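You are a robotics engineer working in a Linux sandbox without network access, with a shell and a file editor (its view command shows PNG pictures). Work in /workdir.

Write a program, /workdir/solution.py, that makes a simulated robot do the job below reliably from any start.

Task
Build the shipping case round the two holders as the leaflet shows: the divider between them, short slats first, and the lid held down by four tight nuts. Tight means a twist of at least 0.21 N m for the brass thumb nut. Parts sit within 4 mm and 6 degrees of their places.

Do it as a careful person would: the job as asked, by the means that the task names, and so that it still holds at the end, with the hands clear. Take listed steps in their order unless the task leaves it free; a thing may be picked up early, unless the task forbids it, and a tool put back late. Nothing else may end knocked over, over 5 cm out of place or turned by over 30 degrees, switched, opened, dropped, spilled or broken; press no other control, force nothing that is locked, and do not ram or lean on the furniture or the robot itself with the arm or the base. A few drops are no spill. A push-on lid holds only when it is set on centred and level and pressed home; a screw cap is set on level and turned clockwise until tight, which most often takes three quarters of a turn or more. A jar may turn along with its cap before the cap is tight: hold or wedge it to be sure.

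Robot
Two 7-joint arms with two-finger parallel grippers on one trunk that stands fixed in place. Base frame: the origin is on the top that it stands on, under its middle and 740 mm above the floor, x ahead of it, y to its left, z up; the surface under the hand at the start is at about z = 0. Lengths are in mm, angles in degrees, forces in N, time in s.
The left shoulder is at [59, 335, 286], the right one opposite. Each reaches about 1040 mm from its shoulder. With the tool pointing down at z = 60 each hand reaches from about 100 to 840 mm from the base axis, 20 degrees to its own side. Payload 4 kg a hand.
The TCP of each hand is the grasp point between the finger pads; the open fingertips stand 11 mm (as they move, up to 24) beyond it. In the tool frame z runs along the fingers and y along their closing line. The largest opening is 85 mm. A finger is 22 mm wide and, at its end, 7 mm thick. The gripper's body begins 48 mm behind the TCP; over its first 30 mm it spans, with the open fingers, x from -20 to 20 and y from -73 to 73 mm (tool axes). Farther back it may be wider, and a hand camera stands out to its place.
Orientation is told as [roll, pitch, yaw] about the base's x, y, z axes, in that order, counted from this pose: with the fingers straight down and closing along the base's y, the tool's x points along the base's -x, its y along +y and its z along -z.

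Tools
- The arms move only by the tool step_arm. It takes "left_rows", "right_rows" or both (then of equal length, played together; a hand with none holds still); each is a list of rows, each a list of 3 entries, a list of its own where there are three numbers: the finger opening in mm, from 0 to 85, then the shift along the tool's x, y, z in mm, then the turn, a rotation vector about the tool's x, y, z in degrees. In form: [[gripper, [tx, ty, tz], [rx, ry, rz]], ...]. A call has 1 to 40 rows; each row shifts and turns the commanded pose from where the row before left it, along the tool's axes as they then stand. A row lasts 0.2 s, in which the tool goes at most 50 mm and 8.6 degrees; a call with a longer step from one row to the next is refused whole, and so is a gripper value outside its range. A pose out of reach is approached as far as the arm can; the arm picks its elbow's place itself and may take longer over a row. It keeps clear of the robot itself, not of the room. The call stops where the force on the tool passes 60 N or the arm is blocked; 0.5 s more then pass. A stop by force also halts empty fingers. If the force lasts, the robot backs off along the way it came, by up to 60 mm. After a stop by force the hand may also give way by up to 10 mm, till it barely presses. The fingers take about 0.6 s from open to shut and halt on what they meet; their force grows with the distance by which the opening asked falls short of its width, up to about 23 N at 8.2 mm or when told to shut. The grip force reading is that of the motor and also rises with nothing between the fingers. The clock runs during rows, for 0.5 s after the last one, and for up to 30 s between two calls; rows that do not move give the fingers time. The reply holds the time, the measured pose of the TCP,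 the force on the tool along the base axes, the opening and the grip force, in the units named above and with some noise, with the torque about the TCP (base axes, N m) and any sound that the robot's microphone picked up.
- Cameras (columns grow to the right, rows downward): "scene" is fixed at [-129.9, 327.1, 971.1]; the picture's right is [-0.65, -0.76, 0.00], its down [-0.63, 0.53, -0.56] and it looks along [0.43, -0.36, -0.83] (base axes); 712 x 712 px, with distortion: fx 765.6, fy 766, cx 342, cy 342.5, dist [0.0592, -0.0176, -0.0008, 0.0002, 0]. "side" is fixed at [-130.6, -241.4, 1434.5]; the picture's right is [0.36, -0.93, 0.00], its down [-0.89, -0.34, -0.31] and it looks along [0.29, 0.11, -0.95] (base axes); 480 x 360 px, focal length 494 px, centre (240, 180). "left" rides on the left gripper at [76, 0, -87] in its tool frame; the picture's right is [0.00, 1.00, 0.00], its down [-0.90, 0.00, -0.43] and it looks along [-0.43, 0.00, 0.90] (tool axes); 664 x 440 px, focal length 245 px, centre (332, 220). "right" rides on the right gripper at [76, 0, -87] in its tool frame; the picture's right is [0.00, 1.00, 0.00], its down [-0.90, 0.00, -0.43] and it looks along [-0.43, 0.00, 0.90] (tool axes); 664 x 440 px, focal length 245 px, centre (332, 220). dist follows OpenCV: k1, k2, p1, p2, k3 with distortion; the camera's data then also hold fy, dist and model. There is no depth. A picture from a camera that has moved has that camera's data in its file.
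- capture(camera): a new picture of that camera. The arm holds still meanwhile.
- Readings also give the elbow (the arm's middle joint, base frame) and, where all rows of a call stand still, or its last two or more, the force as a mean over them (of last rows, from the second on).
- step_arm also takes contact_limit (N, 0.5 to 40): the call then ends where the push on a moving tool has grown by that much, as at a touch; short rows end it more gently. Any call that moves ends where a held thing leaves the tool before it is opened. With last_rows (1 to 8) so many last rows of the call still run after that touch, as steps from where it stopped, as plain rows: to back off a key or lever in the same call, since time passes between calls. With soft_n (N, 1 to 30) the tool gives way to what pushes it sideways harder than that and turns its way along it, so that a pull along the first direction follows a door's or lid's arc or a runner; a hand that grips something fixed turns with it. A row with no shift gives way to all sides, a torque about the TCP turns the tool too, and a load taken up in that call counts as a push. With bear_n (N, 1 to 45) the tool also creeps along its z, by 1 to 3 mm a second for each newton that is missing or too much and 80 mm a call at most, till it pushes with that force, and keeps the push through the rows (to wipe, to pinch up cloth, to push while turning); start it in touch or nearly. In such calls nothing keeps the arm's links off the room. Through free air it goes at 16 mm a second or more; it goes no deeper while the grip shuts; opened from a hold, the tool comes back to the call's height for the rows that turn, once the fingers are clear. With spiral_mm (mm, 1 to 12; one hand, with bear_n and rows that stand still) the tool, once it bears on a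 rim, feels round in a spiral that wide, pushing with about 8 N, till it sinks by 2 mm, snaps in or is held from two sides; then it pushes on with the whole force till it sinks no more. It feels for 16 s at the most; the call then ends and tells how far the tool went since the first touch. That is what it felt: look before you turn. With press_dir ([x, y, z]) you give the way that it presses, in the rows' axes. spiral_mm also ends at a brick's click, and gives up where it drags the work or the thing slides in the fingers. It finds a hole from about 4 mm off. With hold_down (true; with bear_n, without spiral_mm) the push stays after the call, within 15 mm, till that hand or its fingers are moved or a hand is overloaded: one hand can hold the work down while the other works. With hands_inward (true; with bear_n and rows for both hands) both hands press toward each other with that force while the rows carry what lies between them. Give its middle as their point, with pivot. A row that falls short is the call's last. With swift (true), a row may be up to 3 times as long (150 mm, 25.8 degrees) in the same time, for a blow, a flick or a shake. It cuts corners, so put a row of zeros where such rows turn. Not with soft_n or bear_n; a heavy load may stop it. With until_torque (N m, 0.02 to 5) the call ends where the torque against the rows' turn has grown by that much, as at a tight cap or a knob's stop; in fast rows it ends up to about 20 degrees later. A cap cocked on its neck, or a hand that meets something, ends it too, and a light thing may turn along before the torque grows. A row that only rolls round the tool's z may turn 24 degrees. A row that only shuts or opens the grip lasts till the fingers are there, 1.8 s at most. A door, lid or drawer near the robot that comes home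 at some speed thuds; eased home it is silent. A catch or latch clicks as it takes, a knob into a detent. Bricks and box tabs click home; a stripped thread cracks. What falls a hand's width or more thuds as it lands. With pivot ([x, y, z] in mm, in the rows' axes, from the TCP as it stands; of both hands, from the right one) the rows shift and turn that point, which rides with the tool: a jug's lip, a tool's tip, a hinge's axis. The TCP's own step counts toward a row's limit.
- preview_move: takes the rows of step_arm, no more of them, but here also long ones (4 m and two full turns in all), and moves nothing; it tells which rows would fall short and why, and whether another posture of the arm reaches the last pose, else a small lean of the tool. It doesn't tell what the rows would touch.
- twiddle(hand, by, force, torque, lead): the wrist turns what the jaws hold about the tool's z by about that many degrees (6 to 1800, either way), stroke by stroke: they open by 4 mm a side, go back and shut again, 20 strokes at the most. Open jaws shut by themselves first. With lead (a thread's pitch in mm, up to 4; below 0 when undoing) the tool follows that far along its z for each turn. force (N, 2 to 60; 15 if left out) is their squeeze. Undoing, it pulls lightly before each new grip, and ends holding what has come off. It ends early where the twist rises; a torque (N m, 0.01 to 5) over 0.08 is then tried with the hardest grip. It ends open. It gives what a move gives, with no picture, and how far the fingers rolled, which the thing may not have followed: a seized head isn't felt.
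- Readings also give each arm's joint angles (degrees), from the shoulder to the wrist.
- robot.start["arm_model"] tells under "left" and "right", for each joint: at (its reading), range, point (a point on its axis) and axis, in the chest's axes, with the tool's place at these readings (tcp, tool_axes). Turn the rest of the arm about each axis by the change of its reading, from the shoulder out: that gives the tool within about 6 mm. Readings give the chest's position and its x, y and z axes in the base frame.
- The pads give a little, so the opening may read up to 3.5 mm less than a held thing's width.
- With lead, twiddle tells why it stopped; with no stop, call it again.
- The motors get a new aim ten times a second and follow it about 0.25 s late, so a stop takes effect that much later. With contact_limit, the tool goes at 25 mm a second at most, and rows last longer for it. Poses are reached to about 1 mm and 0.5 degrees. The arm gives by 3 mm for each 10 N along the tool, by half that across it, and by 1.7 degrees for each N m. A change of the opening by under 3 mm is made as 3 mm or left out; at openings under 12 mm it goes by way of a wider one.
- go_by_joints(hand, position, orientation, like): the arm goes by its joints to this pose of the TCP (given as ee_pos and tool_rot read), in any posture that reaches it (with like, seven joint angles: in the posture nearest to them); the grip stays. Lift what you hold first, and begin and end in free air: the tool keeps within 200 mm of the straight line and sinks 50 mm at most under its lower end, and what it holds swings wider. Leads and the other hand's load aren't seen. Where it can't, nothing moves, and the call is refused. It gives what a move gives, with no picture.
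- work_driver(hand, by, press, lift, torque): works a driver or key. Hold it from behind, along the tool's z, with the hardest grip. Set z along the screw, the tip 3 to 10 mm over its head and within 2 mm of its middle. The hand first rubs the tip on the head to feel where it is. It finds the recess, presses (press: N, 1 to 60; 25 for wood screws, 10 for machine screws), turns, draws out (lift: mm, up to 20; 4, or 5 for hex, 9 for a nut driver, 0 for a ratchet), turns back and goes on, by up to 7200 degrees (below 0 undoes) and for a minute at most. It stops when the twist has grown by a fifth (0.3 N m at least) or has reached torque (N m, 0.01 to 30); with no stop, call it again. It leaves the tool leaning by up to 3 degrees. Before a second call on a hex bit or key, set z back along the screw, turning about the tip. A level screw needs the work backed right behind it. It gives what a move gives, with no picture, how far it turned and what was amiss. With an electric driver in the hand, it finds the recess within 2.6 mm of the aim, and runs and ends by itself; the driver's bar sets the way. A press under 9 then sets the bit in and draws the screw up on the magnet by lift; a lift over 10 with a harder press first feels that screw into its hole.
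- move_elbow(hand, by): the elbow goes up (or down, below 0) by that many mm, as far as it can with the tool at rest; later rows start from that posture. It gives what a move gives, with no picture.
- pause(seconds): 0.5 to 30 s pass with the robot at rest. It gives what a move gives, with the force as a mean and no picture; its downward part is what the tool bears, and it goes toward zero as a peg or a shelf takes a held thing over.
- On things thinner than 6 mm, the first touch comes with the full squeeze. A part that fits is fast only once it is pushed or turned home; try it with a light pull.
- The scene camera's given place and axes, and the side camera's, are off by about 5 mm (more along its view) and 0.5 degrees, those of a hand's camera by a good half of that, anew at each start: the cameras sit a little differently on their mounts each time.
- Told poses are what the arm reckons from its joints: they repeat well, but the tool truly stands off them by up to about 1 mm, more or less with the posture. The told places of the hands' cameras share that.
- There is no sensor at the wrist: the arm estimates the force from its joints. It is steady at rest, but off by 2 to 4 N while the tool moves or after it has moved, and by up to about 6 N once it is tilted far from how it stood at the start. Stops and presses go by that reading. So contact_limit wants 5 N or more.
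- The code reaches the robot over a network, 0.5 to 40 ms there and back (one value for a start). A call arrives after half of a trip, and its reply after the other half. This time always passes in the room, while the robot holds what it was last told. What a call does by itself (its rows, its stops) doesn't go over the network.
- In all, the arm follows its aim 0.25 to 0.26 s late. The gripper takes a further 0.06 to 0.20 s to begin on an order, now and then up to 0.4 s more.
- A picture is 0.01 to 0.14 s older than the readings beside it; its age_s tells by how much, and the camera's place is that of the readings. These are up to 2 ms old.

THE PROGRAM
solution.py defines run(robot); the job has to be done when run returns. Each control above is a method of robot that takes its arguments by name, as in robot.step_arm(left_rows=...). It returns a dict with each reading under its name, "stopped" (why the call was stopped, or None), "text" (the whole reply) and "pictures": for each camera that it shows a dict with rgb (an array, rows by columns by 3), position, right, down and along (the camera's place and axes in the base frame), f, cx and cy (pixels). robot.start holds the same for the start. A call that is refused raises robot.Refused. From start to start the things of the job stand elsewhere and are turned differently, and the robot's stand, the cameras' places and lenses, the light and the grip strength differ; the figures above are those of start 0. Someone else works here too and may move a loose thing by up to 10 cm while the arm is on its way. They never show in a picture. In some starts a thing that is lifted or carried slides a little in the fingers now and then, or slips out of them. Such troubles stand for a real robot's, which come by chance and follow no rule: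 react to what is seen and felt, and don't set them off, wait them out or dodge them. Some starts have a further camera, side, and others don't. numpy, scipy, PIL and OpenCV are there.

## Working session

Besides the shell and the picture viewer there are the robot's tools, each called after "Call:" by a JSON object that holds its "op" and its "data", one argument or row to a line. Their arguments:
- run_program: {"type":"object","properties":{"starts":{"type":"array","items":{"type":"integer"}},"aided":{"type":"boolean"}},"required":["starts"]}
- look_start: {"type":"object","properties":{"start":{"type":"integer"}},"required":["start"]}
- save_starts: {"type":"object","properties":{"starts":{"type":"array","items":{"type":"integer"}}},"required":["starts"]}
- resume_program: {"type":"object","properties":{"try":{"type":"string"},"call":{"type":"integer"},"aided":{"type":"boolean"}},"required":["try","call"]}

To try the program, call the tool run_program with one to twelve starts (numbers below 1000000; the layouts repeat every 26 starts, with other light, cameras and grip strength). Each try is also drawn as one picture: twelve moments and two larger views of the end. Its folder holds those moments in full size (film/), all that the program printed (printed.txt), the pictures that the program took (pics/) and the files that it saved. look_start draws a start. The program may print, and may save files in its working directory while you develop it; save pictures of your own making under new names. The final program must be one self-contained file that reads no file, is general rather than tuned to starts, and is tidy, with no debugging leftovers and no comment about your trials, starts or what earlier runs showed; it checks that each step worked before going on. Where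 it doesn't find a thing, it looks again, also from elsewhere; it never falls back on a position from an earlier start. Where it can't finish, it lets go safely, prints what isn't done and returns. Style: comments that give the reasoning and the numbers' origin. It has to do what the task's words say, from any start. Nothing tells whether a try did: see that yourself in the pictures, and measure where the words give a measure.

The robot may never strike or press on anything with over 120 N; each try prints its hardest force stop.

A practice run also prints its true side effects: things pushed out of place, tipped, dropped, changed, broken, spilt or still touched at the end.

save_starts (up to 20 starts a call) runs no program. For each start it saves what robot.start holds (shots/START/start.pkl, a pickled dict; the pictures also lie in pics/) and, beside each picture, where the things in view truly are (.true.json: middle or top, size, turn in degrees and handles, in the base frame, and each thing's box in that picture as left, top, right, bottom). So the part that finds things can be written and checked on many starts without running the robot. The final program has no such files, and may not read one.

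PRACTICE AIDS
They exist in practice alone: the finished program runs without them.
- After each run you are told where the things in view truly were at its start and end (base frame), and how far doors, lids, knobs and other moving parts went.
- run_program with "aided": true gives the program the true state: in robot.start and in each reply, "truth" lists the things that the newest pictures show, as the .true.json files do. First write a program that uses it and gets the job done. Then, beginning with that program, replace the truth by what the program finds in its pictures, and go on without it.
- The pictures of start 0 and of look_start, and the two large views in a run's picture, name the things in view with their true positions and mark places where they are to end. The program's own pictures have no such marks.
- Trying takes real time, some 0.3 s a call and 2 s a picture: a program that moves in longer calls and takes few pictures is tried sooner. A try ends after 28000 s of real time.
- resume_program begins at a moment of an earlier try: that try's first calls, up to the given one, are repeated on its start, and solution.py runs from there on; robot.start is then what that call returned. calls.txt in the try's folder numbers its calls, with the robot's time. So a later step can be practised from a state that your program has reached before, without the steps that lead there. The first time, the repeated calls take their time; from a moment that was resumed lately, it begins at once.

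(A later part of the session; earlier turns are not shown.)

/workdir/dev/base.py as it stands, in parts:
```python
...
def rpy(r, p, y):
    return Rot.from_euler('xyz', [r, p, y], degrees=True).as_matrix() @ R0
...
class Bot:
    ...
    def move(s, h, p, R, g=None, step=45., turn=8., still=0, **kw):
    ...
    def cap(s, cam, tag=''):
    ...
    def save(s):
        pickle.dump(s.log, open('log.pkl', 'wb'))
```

View /workdir/runs/003_start0/film.png

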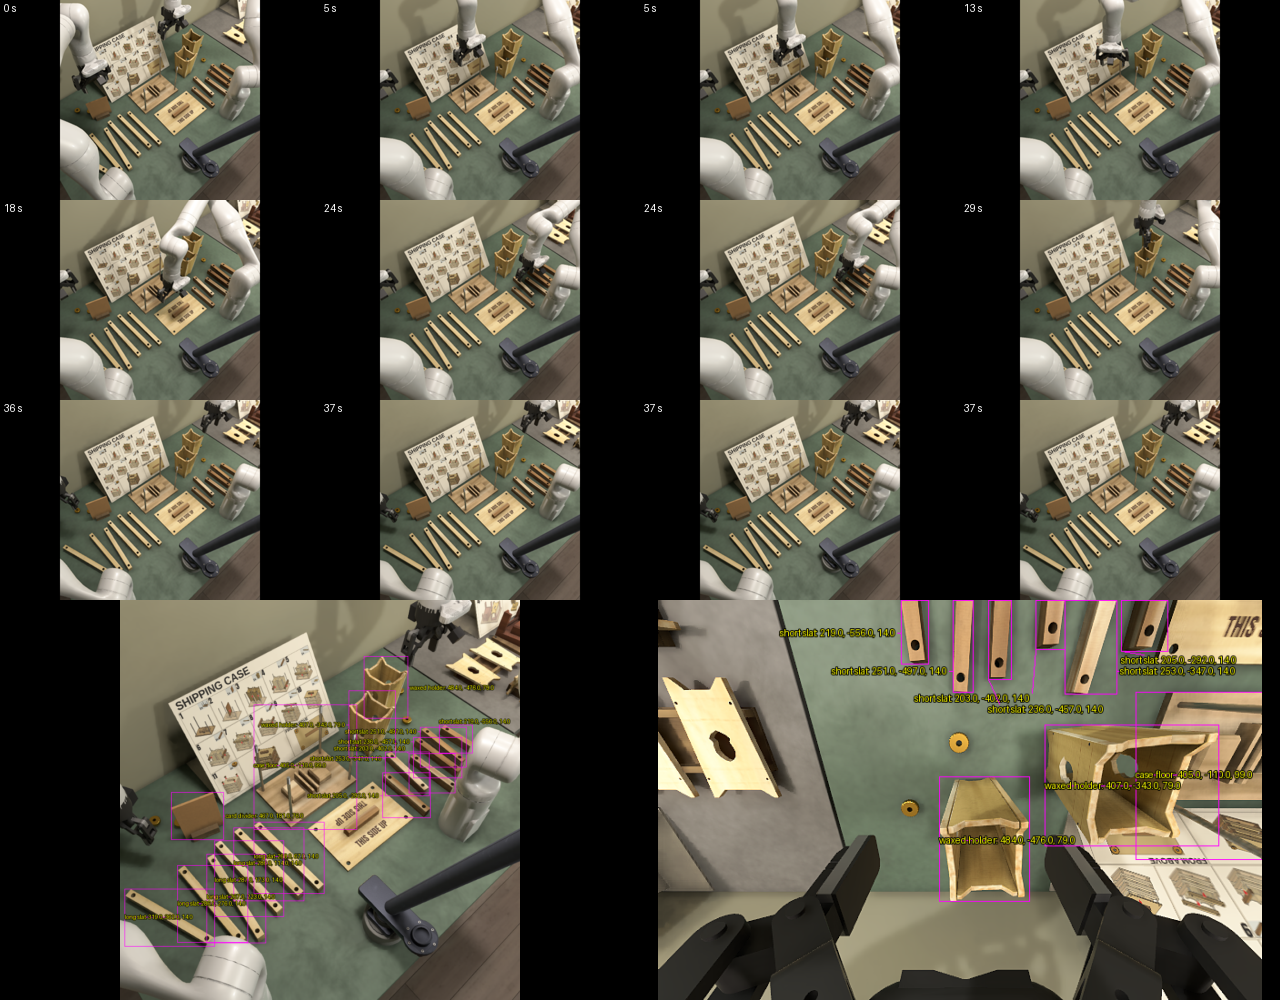

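```bash
cd /workdir && grep -E "^(right|left) to" runs/003_start0/printed.txt | cut -c1-260; python3 -c "
import pickle,cv2,numpy as np
L=pickle.load(open('runs/003_start0/log.pkl','rb'))
ims=[list(d['pictures'].values())[0]['rgb'][...,::-1].copy() for d in L]
for i,im in enumerate(ims): cv2.putText(im,str(i),(10,30),0,1,(0,0,255),2)
cv2.imwrite('tmp/a.jpg',np.vstack([np.hstack(ims[i*3:i*3+3]) for i in range(3)]))
cv2.imwrite('tmp/b.jpg',np.vstack([np.hstack(ims[10+i*3:10+i*3+3]) for i in range(3)]))
"
```

```text
left to [427. 300. 330.] [0. 0. 0.] -> [427.2, 300.0, 330.5] [-0.2, -0.1, 0.0] F [-1.4, -2.0, -0.9] M [0.34, -0.24, -0.12] w 85.1 0.0 stop None t 1.4 q [-34.3, 12.9, -48.1, 92.1, 9.6, 79.2, 165.2] real 1.7 []
right to [ 440. -110.  300.] [0. 0. 0.] -> [440.3, -110.7, 300.0] [0.0, -0.1, 0.0] F [-0.5, -2.3, 1.5] M [0.3, -0.13, -0.03] w 85.1 0.1 stop None t 3.5 q [-12.1, 36.8, -75.2, 83.9, 35.5, 86.2, 117.6] real 1.9 []
right to [ 440. -110.  240.] [0. 0. 0.] -> [439.6, -109.8, 240.3] [0.0, -0.1, 0.0] F [-0.8, 0.0, 0.6] M [0.11, -0.15, -0.03] w 85.1 0.1 stop None t 5.2 q [-11.8, 40.4, -73.5, 91.5, 39.5, 78.2, 113.6] real 1.6 []
right to [ 405. -110.  240.] [ 0.  0. 40.] -> [405.4, -110.2, 240.7] [-0.1, -0.1, 40.0] F [0.2, -0.2, 1.9] M [0.08, 0.03, -0.03] w 85.1 0.1 stop None t 6.9 q [-14.7, 44.1, -84.8, 96.9, 44.6, 81.4, 143.6] real 2.1 []
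right to [ 405. -110.  240.] [ 0.  0. 90.] -> [404.8, -110.0, 239.2] [0.4, -0.1, 89.8] F [1.4, -0.6, 2.8] M [0.11, 0.25, 0.07] w 85.1 0.0 stop None t 8.9 q [-10.2, 66.1, -109.8, 96.8, 62.6, 104.9, 175.3] real 2.0 []
right to [ 405. -110.  240.] [  0.   0. -45.] -> [404.3, -108.9, 239.6] [-0.3, -0.3, -45.0] F [1.1, -1.7, 1.3] M [0.26, 0.09, -0.03] w 85.1 0.0 stop None t 12.8 q [-14.0, 43.2, -83.1, 96.7, 43.6, 80.8, 59.4] real 4.6 []
right to [ 440. -110.  260.] [  0. -25.   0.] -> [440.4, -110.1, 259.8] [0.3, -25.2, 0.2] F [0.2, 0.7, 0.9] M [-0.13, -0.03, -0.09] w 85.1 0.0 stop None t 14.8 q [-16.9, 38.9, -92.2, 111.1, 66.7, 75.4, 85.2] real 2.1 []
right to [ 480. -110.  260.] [  0. -25.   0.] -> [480.7, -110.3, 259.5] [-0.1, -24.7, -0.1] F [0.3, -0.9, 3.0] M [0.06, 0.09, 0.06] w 85.1 0.0 stop None t 15.5 q [-15.8, 42.4, -89.3, 105.4, 68.8, 77.0, 90.1] real 0.8 []
right to [ 300. -110.  260.] [0. 0. 0.] -> [299.8, -110.7, 260.0] [0.0, -0.6, 0.0] F [1.3, -1.0, 2.8] M [0.16, 0.19, 0.0] w 85.1 0.1 stop None t 17.1 q [-16.8, 42.1, -100.9, 108.7, 42.1, 83.2, 86.2] real 1.6 []
right to [ 280. -110.  120.] [0. 0. 0.] -> [277.7, -109.1, 120.0] [0.1, 0.3, 0.0] F [-2.7, -0.5, 2.1] M [0.13, -0.36, 0.05] w 85.1 0.0 stop None t 18.4 q [-6.8, 49.9, -84.1, 125.2, 57.5, 64.0, 71.4] real 1.7 []
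right to [ 280. -110.  100.] [  0. -30.   0.] -> [280.7, -109.9, 100.8] [0.3, -29.9, 0.0] F [1.6, 0.1, 3.6] M [0.0, 0.27, 0.09] w 85.1 0.0 stop None t 19.9 q [32.6, 34.7, -55.2, 143.6, 85.3, 57.5, 21.6] real 1.5 []
right to [ 280. -300.  260.] [0. 0. 0.] -> [279.2, -298.8, 260.0] [0.2, -0.1, 0.1] F [0.1, -0.3, 0.8] M [-0.03, 0.02, -0.05] w 85.1 0.2 stop None t 22.4 q [-58.4, 49.4, -123.6, 122.4, 39.3, 90.2, 103.2] real 3.0 []
right to [ 260. -350.  100.] [0. 0. 0.] -> [259.6, -351.3, 100.0] [-0.3, 0.2, 0.0] F [0.0, -1.8, 2.3] M [0.27, 0.07, 0.04] w 85.1 0.0 stop None t 23.7 q [-58.6, 63.4, -103.9, 144.7, 63.2, 76.3, 93.9] real 1.4 []
right to [ 290. -350.  100.] [  0. -40.   0.] -> [260.1, -351.8, 100.6] [-0.4, 0.1, -0.1] F [-0.1, -1.5, 2.4] M [0.23, 0.06, 0.06] w 85.1 0.1 stop None t 24.4 q [-58.8, 63.3, -104.0, 144.7, 63.2, 76.4, 94.1] real 0.8 []
right to [ 290. -350.  260.] [0. 0. 0.] -> [288.6, -349.4, 260.1] [-0.2, -0.6, -0.1] F [0.7, 0.0, 1.7] M [-0.07, 0.09, -0.03] w 85.1 0.1 stop None t 25.8 q [-66.7, 53.1, -124.9, 121.8, 41.8, 94.2, 111.1] real 1.5 []
right to [ 440. -345.  230.] [0. 0. 0.] -> [440.4, -345.9, 229.7] [0.2, 0.4, -0.1] F [-0.2, -0.6, 3.2] M [0.12, -0.02, 0.04] w 85.1 0.1 stop None t 27.3 q [-50.0, 59.8, -104.4, 102.7, 56.8, 95.7, 121.6] real 1.5 []
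right to [ 440. -345.  230.] [ 0.  0. 60.] -> [440.0, -344.5, 230.1] [0.0, 0.0, 60.1] F [0.7, -1.0, 2.4] M [0.11, 0.15, 0.05] w 85.1 0.2 stop None t 29.4 q [-45.4, 69.5, -114.9, 103.2, 63.1, 107.6, 173.5] real 2.1 []
right to [ 400. -500.  250.] [0. 0. 0.] -> [399.5, -500.7, 249.7] [0.0, -0.2, -0.1] F [0.8, -0.7, 2.4] M [0.12, 0.17, 0.04] w 85.1 0.0 stop None t 31.6 q [-73.1, 61.7, -109.8, 101.0, 57.9, 101.5, 143.6] real 2.0 []
left to [480. 180. 220.] [0. 0. 0.] -> [479.9, 179.5, 219.6] [0.1, 0.1, 0.1] F [-0.2, -1.6, -1.0] M [0.2, -0.03, -0.07] w 85.1 0.1 stop None t 33.0 q [-9.2, 30.0, -44.0, 92.6, 22.3, 66.6, 139.9] real 1.7 []
left to [480. 300. 220.] [  0.   0. -60.] -> [480.2, 301.2, 219.5] [0.1, -0.2, -60.2] F [-1.1, -0.1, -1.8] M [0.06, -0.15, -0.01] w 85.1 0.0 stop None t 35.5 q [-38.5, 66.9, -106.7, 97.2, 64.5, 102.2, 175.3] real 2.8 []
left to [520. 330.  80.] [  0.   0. -60.] -> [517.2, 328.1, 89.1] [-0.1, 0.2, -59.8] F [-1.8, -0.9, -0.8] M [0.15, -0.35, 0.0] w 85.1 0.1 stop None t 37.1 q [-34.1, 95.8, -116.8, 100.2, 91.2, 117.5, 175.3] real 1.6 []
```

View /workdir/tmp/a.jpg

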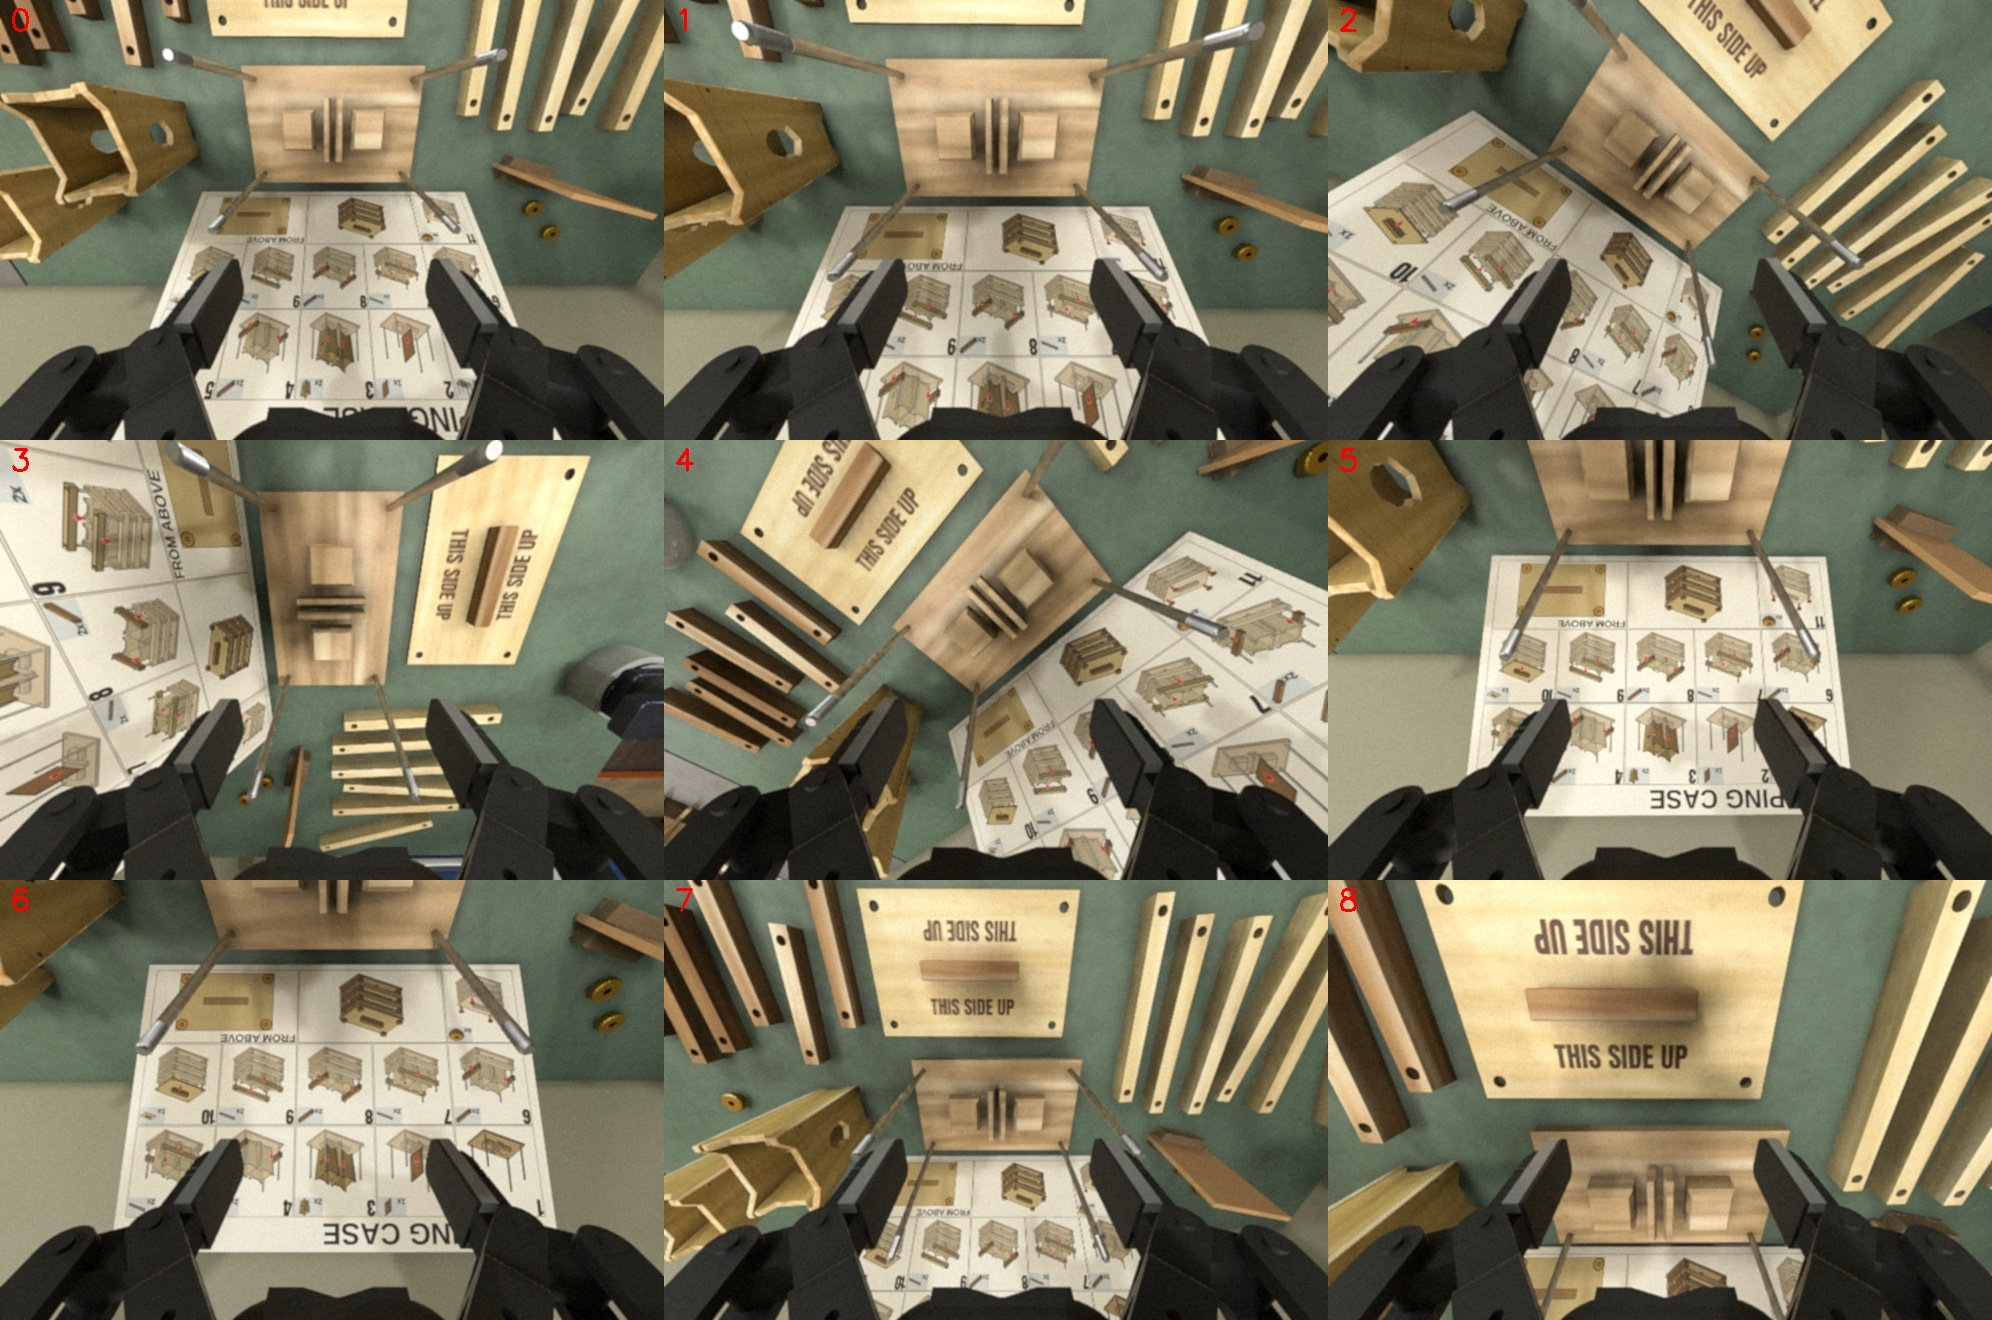

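View /workdir/tmp/b.jpg

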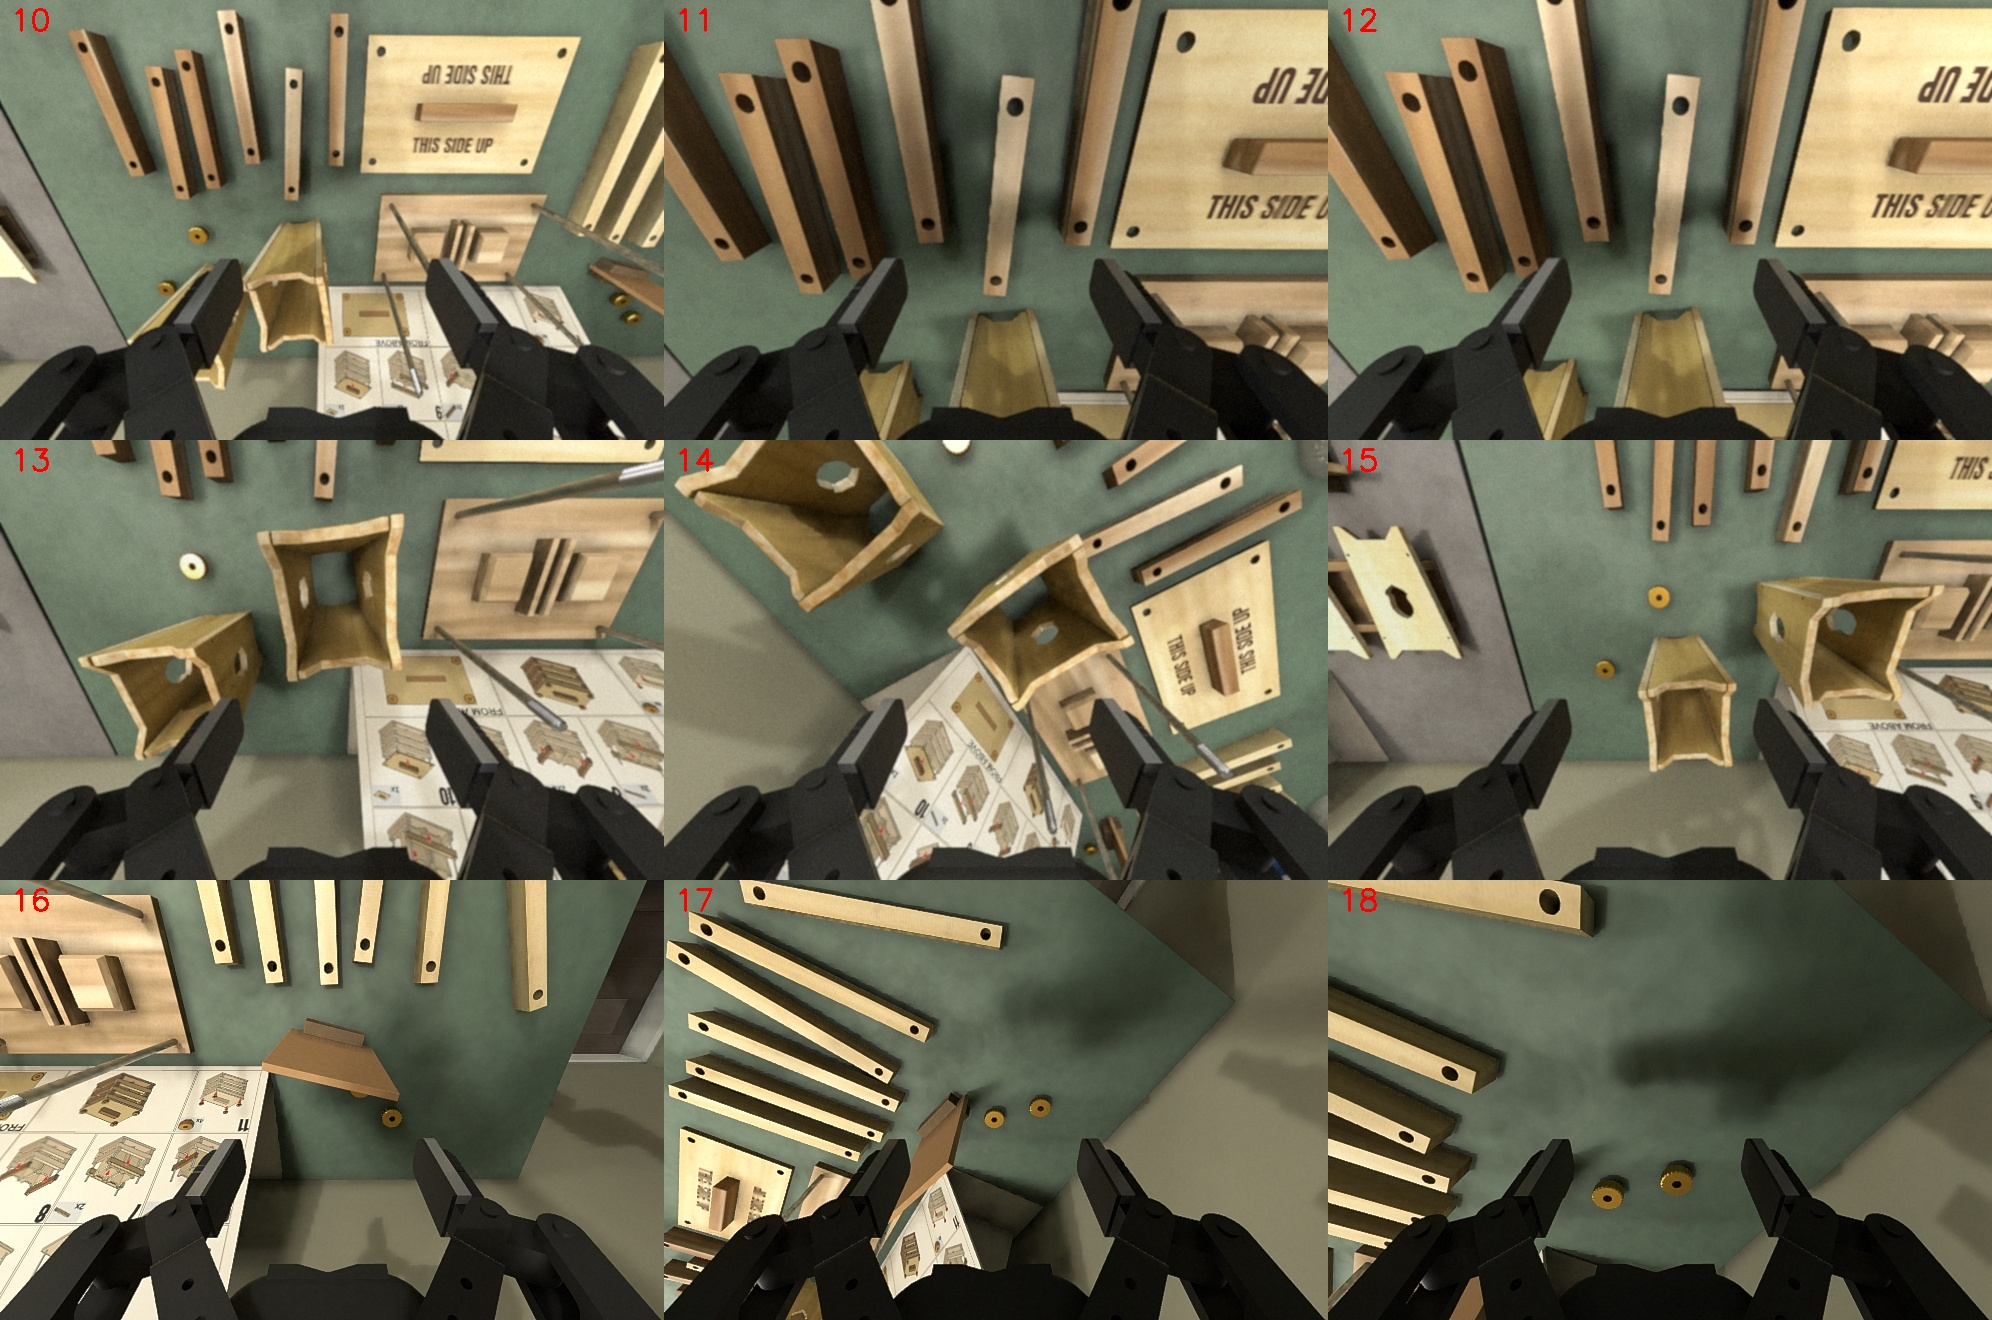

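```bash
cd /workdir && cat dev/base.py > solution.py; cat >> solution.py <<'EOF'

def run(robot):
    b = Bot(robot)
    h='right'
    def go(p, r, tag, g=None):
        b.move(h, p, rpy(*r), g=g, still=2); b.cap(h, tag)
        b.log[-1]['read'] = {k: v for k, v in b.last.items() if k != 'pictures'}
    b.move('left', [400, 450, 330], rpy(0,0,30))
    go([330,-110,280],[0,0,0],'cal')
    go([330,-110,280],[0,0,-45],'cal')
    go([330,-110,280],[0,0,-90],'cal')
    go([330,-110,280],[0,0,-135],'cal')
    go([330,-110,280],[0,0,-180],'cal')
    go([330,-110,280],[0,0,-90],'cal')
    go([330,-110,280],[0,25,0],'cal')
    go([405,-110,240],[0,25,0],'cal')
    go([405,-110,240],[0,0,0],'cal')
    go([405,-110,100],[0,0,0],'floor', g=30)
    go([440,-110,70],[0,0,0],'floor', g=30)
    go([405,-110,50],[0,0,0],'floor', g=30)
    go([405,-110,240],[0,0,0],'floor', g=30)
    go([390,-215,240],[0,0,0],'tip', g=30)
    go([390,-215,190],[0,0,0],'tip', g=0)
    go([390,-215,240],[0,0,0],'tip', g=18)
    go([300,-215,240],[0,0,0],'tip', g=85)
    go([320,-110,260],[0,0,0],'tip', g=85)
    go([250,-110,260],[0,0,0],'tip', g=85)
    go([240,-60,80],[0,0,0],'lid', g=85)
    go([240,-60,260],[0,0,0],'lid', g=85)
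    go([407,-343,260],[0,25,0],'holder', g=85)
    go([430,-343,210],[0,25,0],'holder', g=85)
    go([407,-343,260],[0,0,-90],'holder', g=85)
    go([407,-300,220],[0,0,-90],'holder', g=85)
    go([407,-380,220],[0,0,-90],'holder', g=85)
    go([407,-380,260],[0,0,0],'holder', g=85)
    go([370,-480,260],[0,0,0],'holder', g=85)
    go([350,-480,60],[0,0,0],'nut', g=50)
    go([350,-480,60],[0,20,0],'nut', g=50)
    go([350,-480,260],[0,0,0],'nut', g=50)
    b.move('right', [400, -450, 330], rpy(0,0,-30))
    h='left'
    go([400,300,250],[0,0,0],'cal')
    go([400,300,250],[0,0,45],'cal')
    go([400,300,250],[0,0,90],'cal')
    go([400,300,250],[0,0,135],'cal')
    go([400,300,250],[0,0,180],'cal')
    go([467,200,220],[0,0,180],'div')
    go([467,200,220],[0,0,90],'div')
    go([467,181,180],[0,0,76],'div')
    go([400,181,220],[0,0,0],'div')
    go([380,200,70],[0,0,0],'div')
    go([380,200,45],[0,0,0],'hole')
    go([380,200,250],[0,25,0],'cal')
    b.cap('scene')
    b.save()
EOF
```

```text
(no output)
```

Call:
{"op": "run_program", "data": {
  "starts": [0]
}}

```text
start 0: the program ran to its end; ended at 87 s after 89 calls; force stops 0; side effects: none; picture: runs/004_start0/film.png
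truly, at the start (base frame, mm): case floor middle [405.0, -110.0, 99.0], turned -90.0 degrees; short slat middle [205.0, -292.0, 14.0], turned -1.0 degrees; short slat middle [253.0, -347.0, 14.0], turned -5.0 degrees; long slat middle [268.0, 67.0, 14.0], turned 3.0 degrees; long slat middle [286.0, 114.0, 14.0], turned 4.0 degrees; short slat middle [203.0, -402.0, 14.0], turned 2.0 degrees; short slat middle [236.0, -457.0, 14.0], turned 0.0 degrees; long slat middle [287.0, 173.0, 14.0], turned 3.0 degrees; long slat middle [267.0, 223.0, 14.0], turned -5.0 degrees; short slat middle [251.0, -497.0, 14.0], turned -3.0 degrees; short slat middle [219.0, -556.0, 14.0], turned 4.0 degrees; long slat middle [286.0, 276.0, 14.0], turned 3.0 degrees; long slat middle [319.0, 362.0, 14.0], turned 21.0 degrees; waxed holder middle [407.0, -343.0, 79.0], turned -84.0 degrees; waxed holder middle [484.0, -476.0, 79.0], turned -85.0 degrees; card divider middle [467.0, 181.0, 76.0], turned -104.0 degrees
truly, at the end (base frame, mm): case floor middle [405.0, -110.0, 99.0], turned -90.0 degrees; short slat middle [205.0, -292.0, 14.0], turned -1.0 degrees; short slat middle [253.0, -347.0, 14.0], turned -5.0 degrees; long slat middle [268.0, 67.0, 14.0], turned 3.0 degrees; long slat middle [286.0, 114.0, 14.0], turned 4.0 degrees; short slat middle [203.0, -402.0, 14.0], turned 2.0 degrees; short slat middle [236.0, -457.0, 14.0], turned 0.0 degrees; long slat middle [287.0, 173.0, 14.0], turned 3.0 degrees; long slat middle [267.0, 223.0, 14.0], turned -5.0 degrees; short slat middle [251.0, -497.0, 14.0], turned -3.0 degrees; short slat middle [219.0, -556.0, 14.0], turned 4.0 degrees; long slat middle [286.0, 276.0, 14.0], turned 3.0 degrees; long slat middle [319.0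, 362.0, 14.0], turned 21.0 degrees; waxed holder middle [407.0, -343.0, 79.0], turned -84.0 degrees; waxed holder middle [485.0, -475.0, 79.0], turned -86.0 degrees; card divider middle [467.0, 181.0, 76.0], turned -104.0 degrees
1, 0.0, 135.0] F [-1.3, -1.0, -0.9] M [0.19, -0.11, -0.06] w 85.1 0.1 stop None t 70.5 q [-14.7, 9.7, -22.5, 107.9, 4.0, 63.3, 35.6] real 1.6 []
cap left cal 34 real 0.4 ['stopped', 'text', 'taken', 'pictures']
left to [400. 300. 250.] [  0.   0. 180.] -> [400.1, 300.6, 250.7] [-0.1, 0.1, -180.0] F [-0.7, -1.0, -0.6] M [0.16, -0.03, 0.02] w 85.1 0.0 stop None t 72.6 q [-9.4, 9.1, -16.4, 108.1, 3.0, 63.2, -8.1] real 1.7 []
cap left cal 35 real 0.6 ['stopped', 'text', 'taken', 'pictures']
left to [467. 200. 220.] [  0.   0. 180.] -> [466.9, 199.2, 219.7] [-0.1, 0.0, 180.0] F [-0.4, -0.5, -1.3] M [0.03, 0.04, -0.03] w 85.1 0.1 stop None t 74.2 q [2.7, 22.7, -21.0, 96.8, 9.1, 62.2, -26.4] real 1.1 []
cap left div 36 real 0.4 ['stopped', 'text', 'taken', 'pictures']
left to [467. 200. 220.] [ 0.  0. 90.] -> [467.5, 201.1, 219.8] [0.1, 0.2, 90.2] F [-1.1, -0.6, -1.7] M [0.09, -0.15, -0.07] w 85.1 0.0 stop None t 77.5 q [-11.2, 26.8, -41.5, 96.3, 19.1, 64.3, 54.2] real 2.2 []
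cap left div 37 real 0.4 ['stopped', 'text', 'taken', 'pictures']
left to [467. 181. 180.] [ 0.  0. 76.] -> [466.9, 180.3, 180.1] [0.0, -0.1, 76.1] F [-0.4, -0.8, -0.5] M [0.0, -0.03, -0.02] w 85.1 0.1 stop None t 78.8 q [-9.3, 31.7, -44.1, 98.9, 25.2, 59.7, 60.3] real 0.9 []
cap left div 38 real 0.7 ['stopped', 'text', 'taken', 'pictures']
left to [400. 181. 220.] [0. 0. 0.] -> [400.1, 181.6, 219.8] [0.0, -0.2, -0.1] F [-0.8, -0.2, -1.2] M [0.07, -0.11, -0.15] w 85.1 0.0 stop None t 81.8 q [-25.0, 30.5, -70.8, 106.0, 31.7, 66.5, 123.3] real 2.6 []
cap left div 39 real 0.5 ['stopped', 'text', 'taken', 'pictures']
left to [380. 200.  70.] [0. 0. 0.] -> [379.1, 199.3, 70.5] [0.0, 0.1, -0.1] F [-0.5, -1.3, -1.4] M [0.24, 0.03, -0.06] w 85.1 0.1 stop None t 83.5 q [-15.6, 41.5, -54.8, 122.7, 51.7, 43.4, 106.4] real 1.9 []
cap left div 40 real 0.4 ['stopped', 'text', 'taken', 'pictures']
left to [380. 200.  45.] [0. 0. 0.] -> [380.2, 200.0, 44.8] [0.0, 0.1, -0.1] F [-0.4, -0.2, -0.7] M [0.02, -0.07, -0.01] w 85.1 0.0 stop None t 84.7 q [-12.9, 44.0, -50.5, 123.6, 56.4, 40.0, 102.7] real 1.1 []
cap left hole 41 real 0.7 ['stopped', 'text', 'taken', 'pictures']
left to [380. 200. 250.] [ 0. 25.  0.] -> [379.4, 200.6, 250.4] [-0.1, 24.8, 0.1] F [-0.8, 0.5, -0.7] M [-0.15, -0.1, -0.02] w 85.1 0.0 stop None t 86.7 q [-21.6, 42.9, -68.2, 87.9, 21.4, 93.0, 130.9] real 1.5 []
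cap left cal 42 real 0.4 ['stopped', 'text', 'taken', 'pictures']
cap scene  43 real 0.9 ['stopped', 'text', 'taken', 'pictures']
```

```bash
cd /workdir && cat > dev/mont.py <<'EOF'
import pickle,cv2,numpy as np,sys
L=pickle.load(open(sys.argv[1],'rb'))
idx=[int(a) for a in sys.argv[3:]]
ims=[]
for i in idx:
    im=list(L[i]['pictures'].values())[0]['rgb'][...,::-1].copy()
    im=cv2.resize(im,(664,440))
    cv2.putText(im,str(i),(10,30),0,1,(0,0,255),2); ims.append(im)
while len(ims)%3: ims.append(ims[0]*0)
cv2.imwrite(sys.argv[2],np.vstack([np.hstack(ims[i:i+3]) for i in range(0,len(ims),3)]))
EOF
python3 dev/mont.py runs/004_start0/log.pkl tmp/a.jpg 10 11 13 14 15 21 22 28 29
```

```text
(no output)
```

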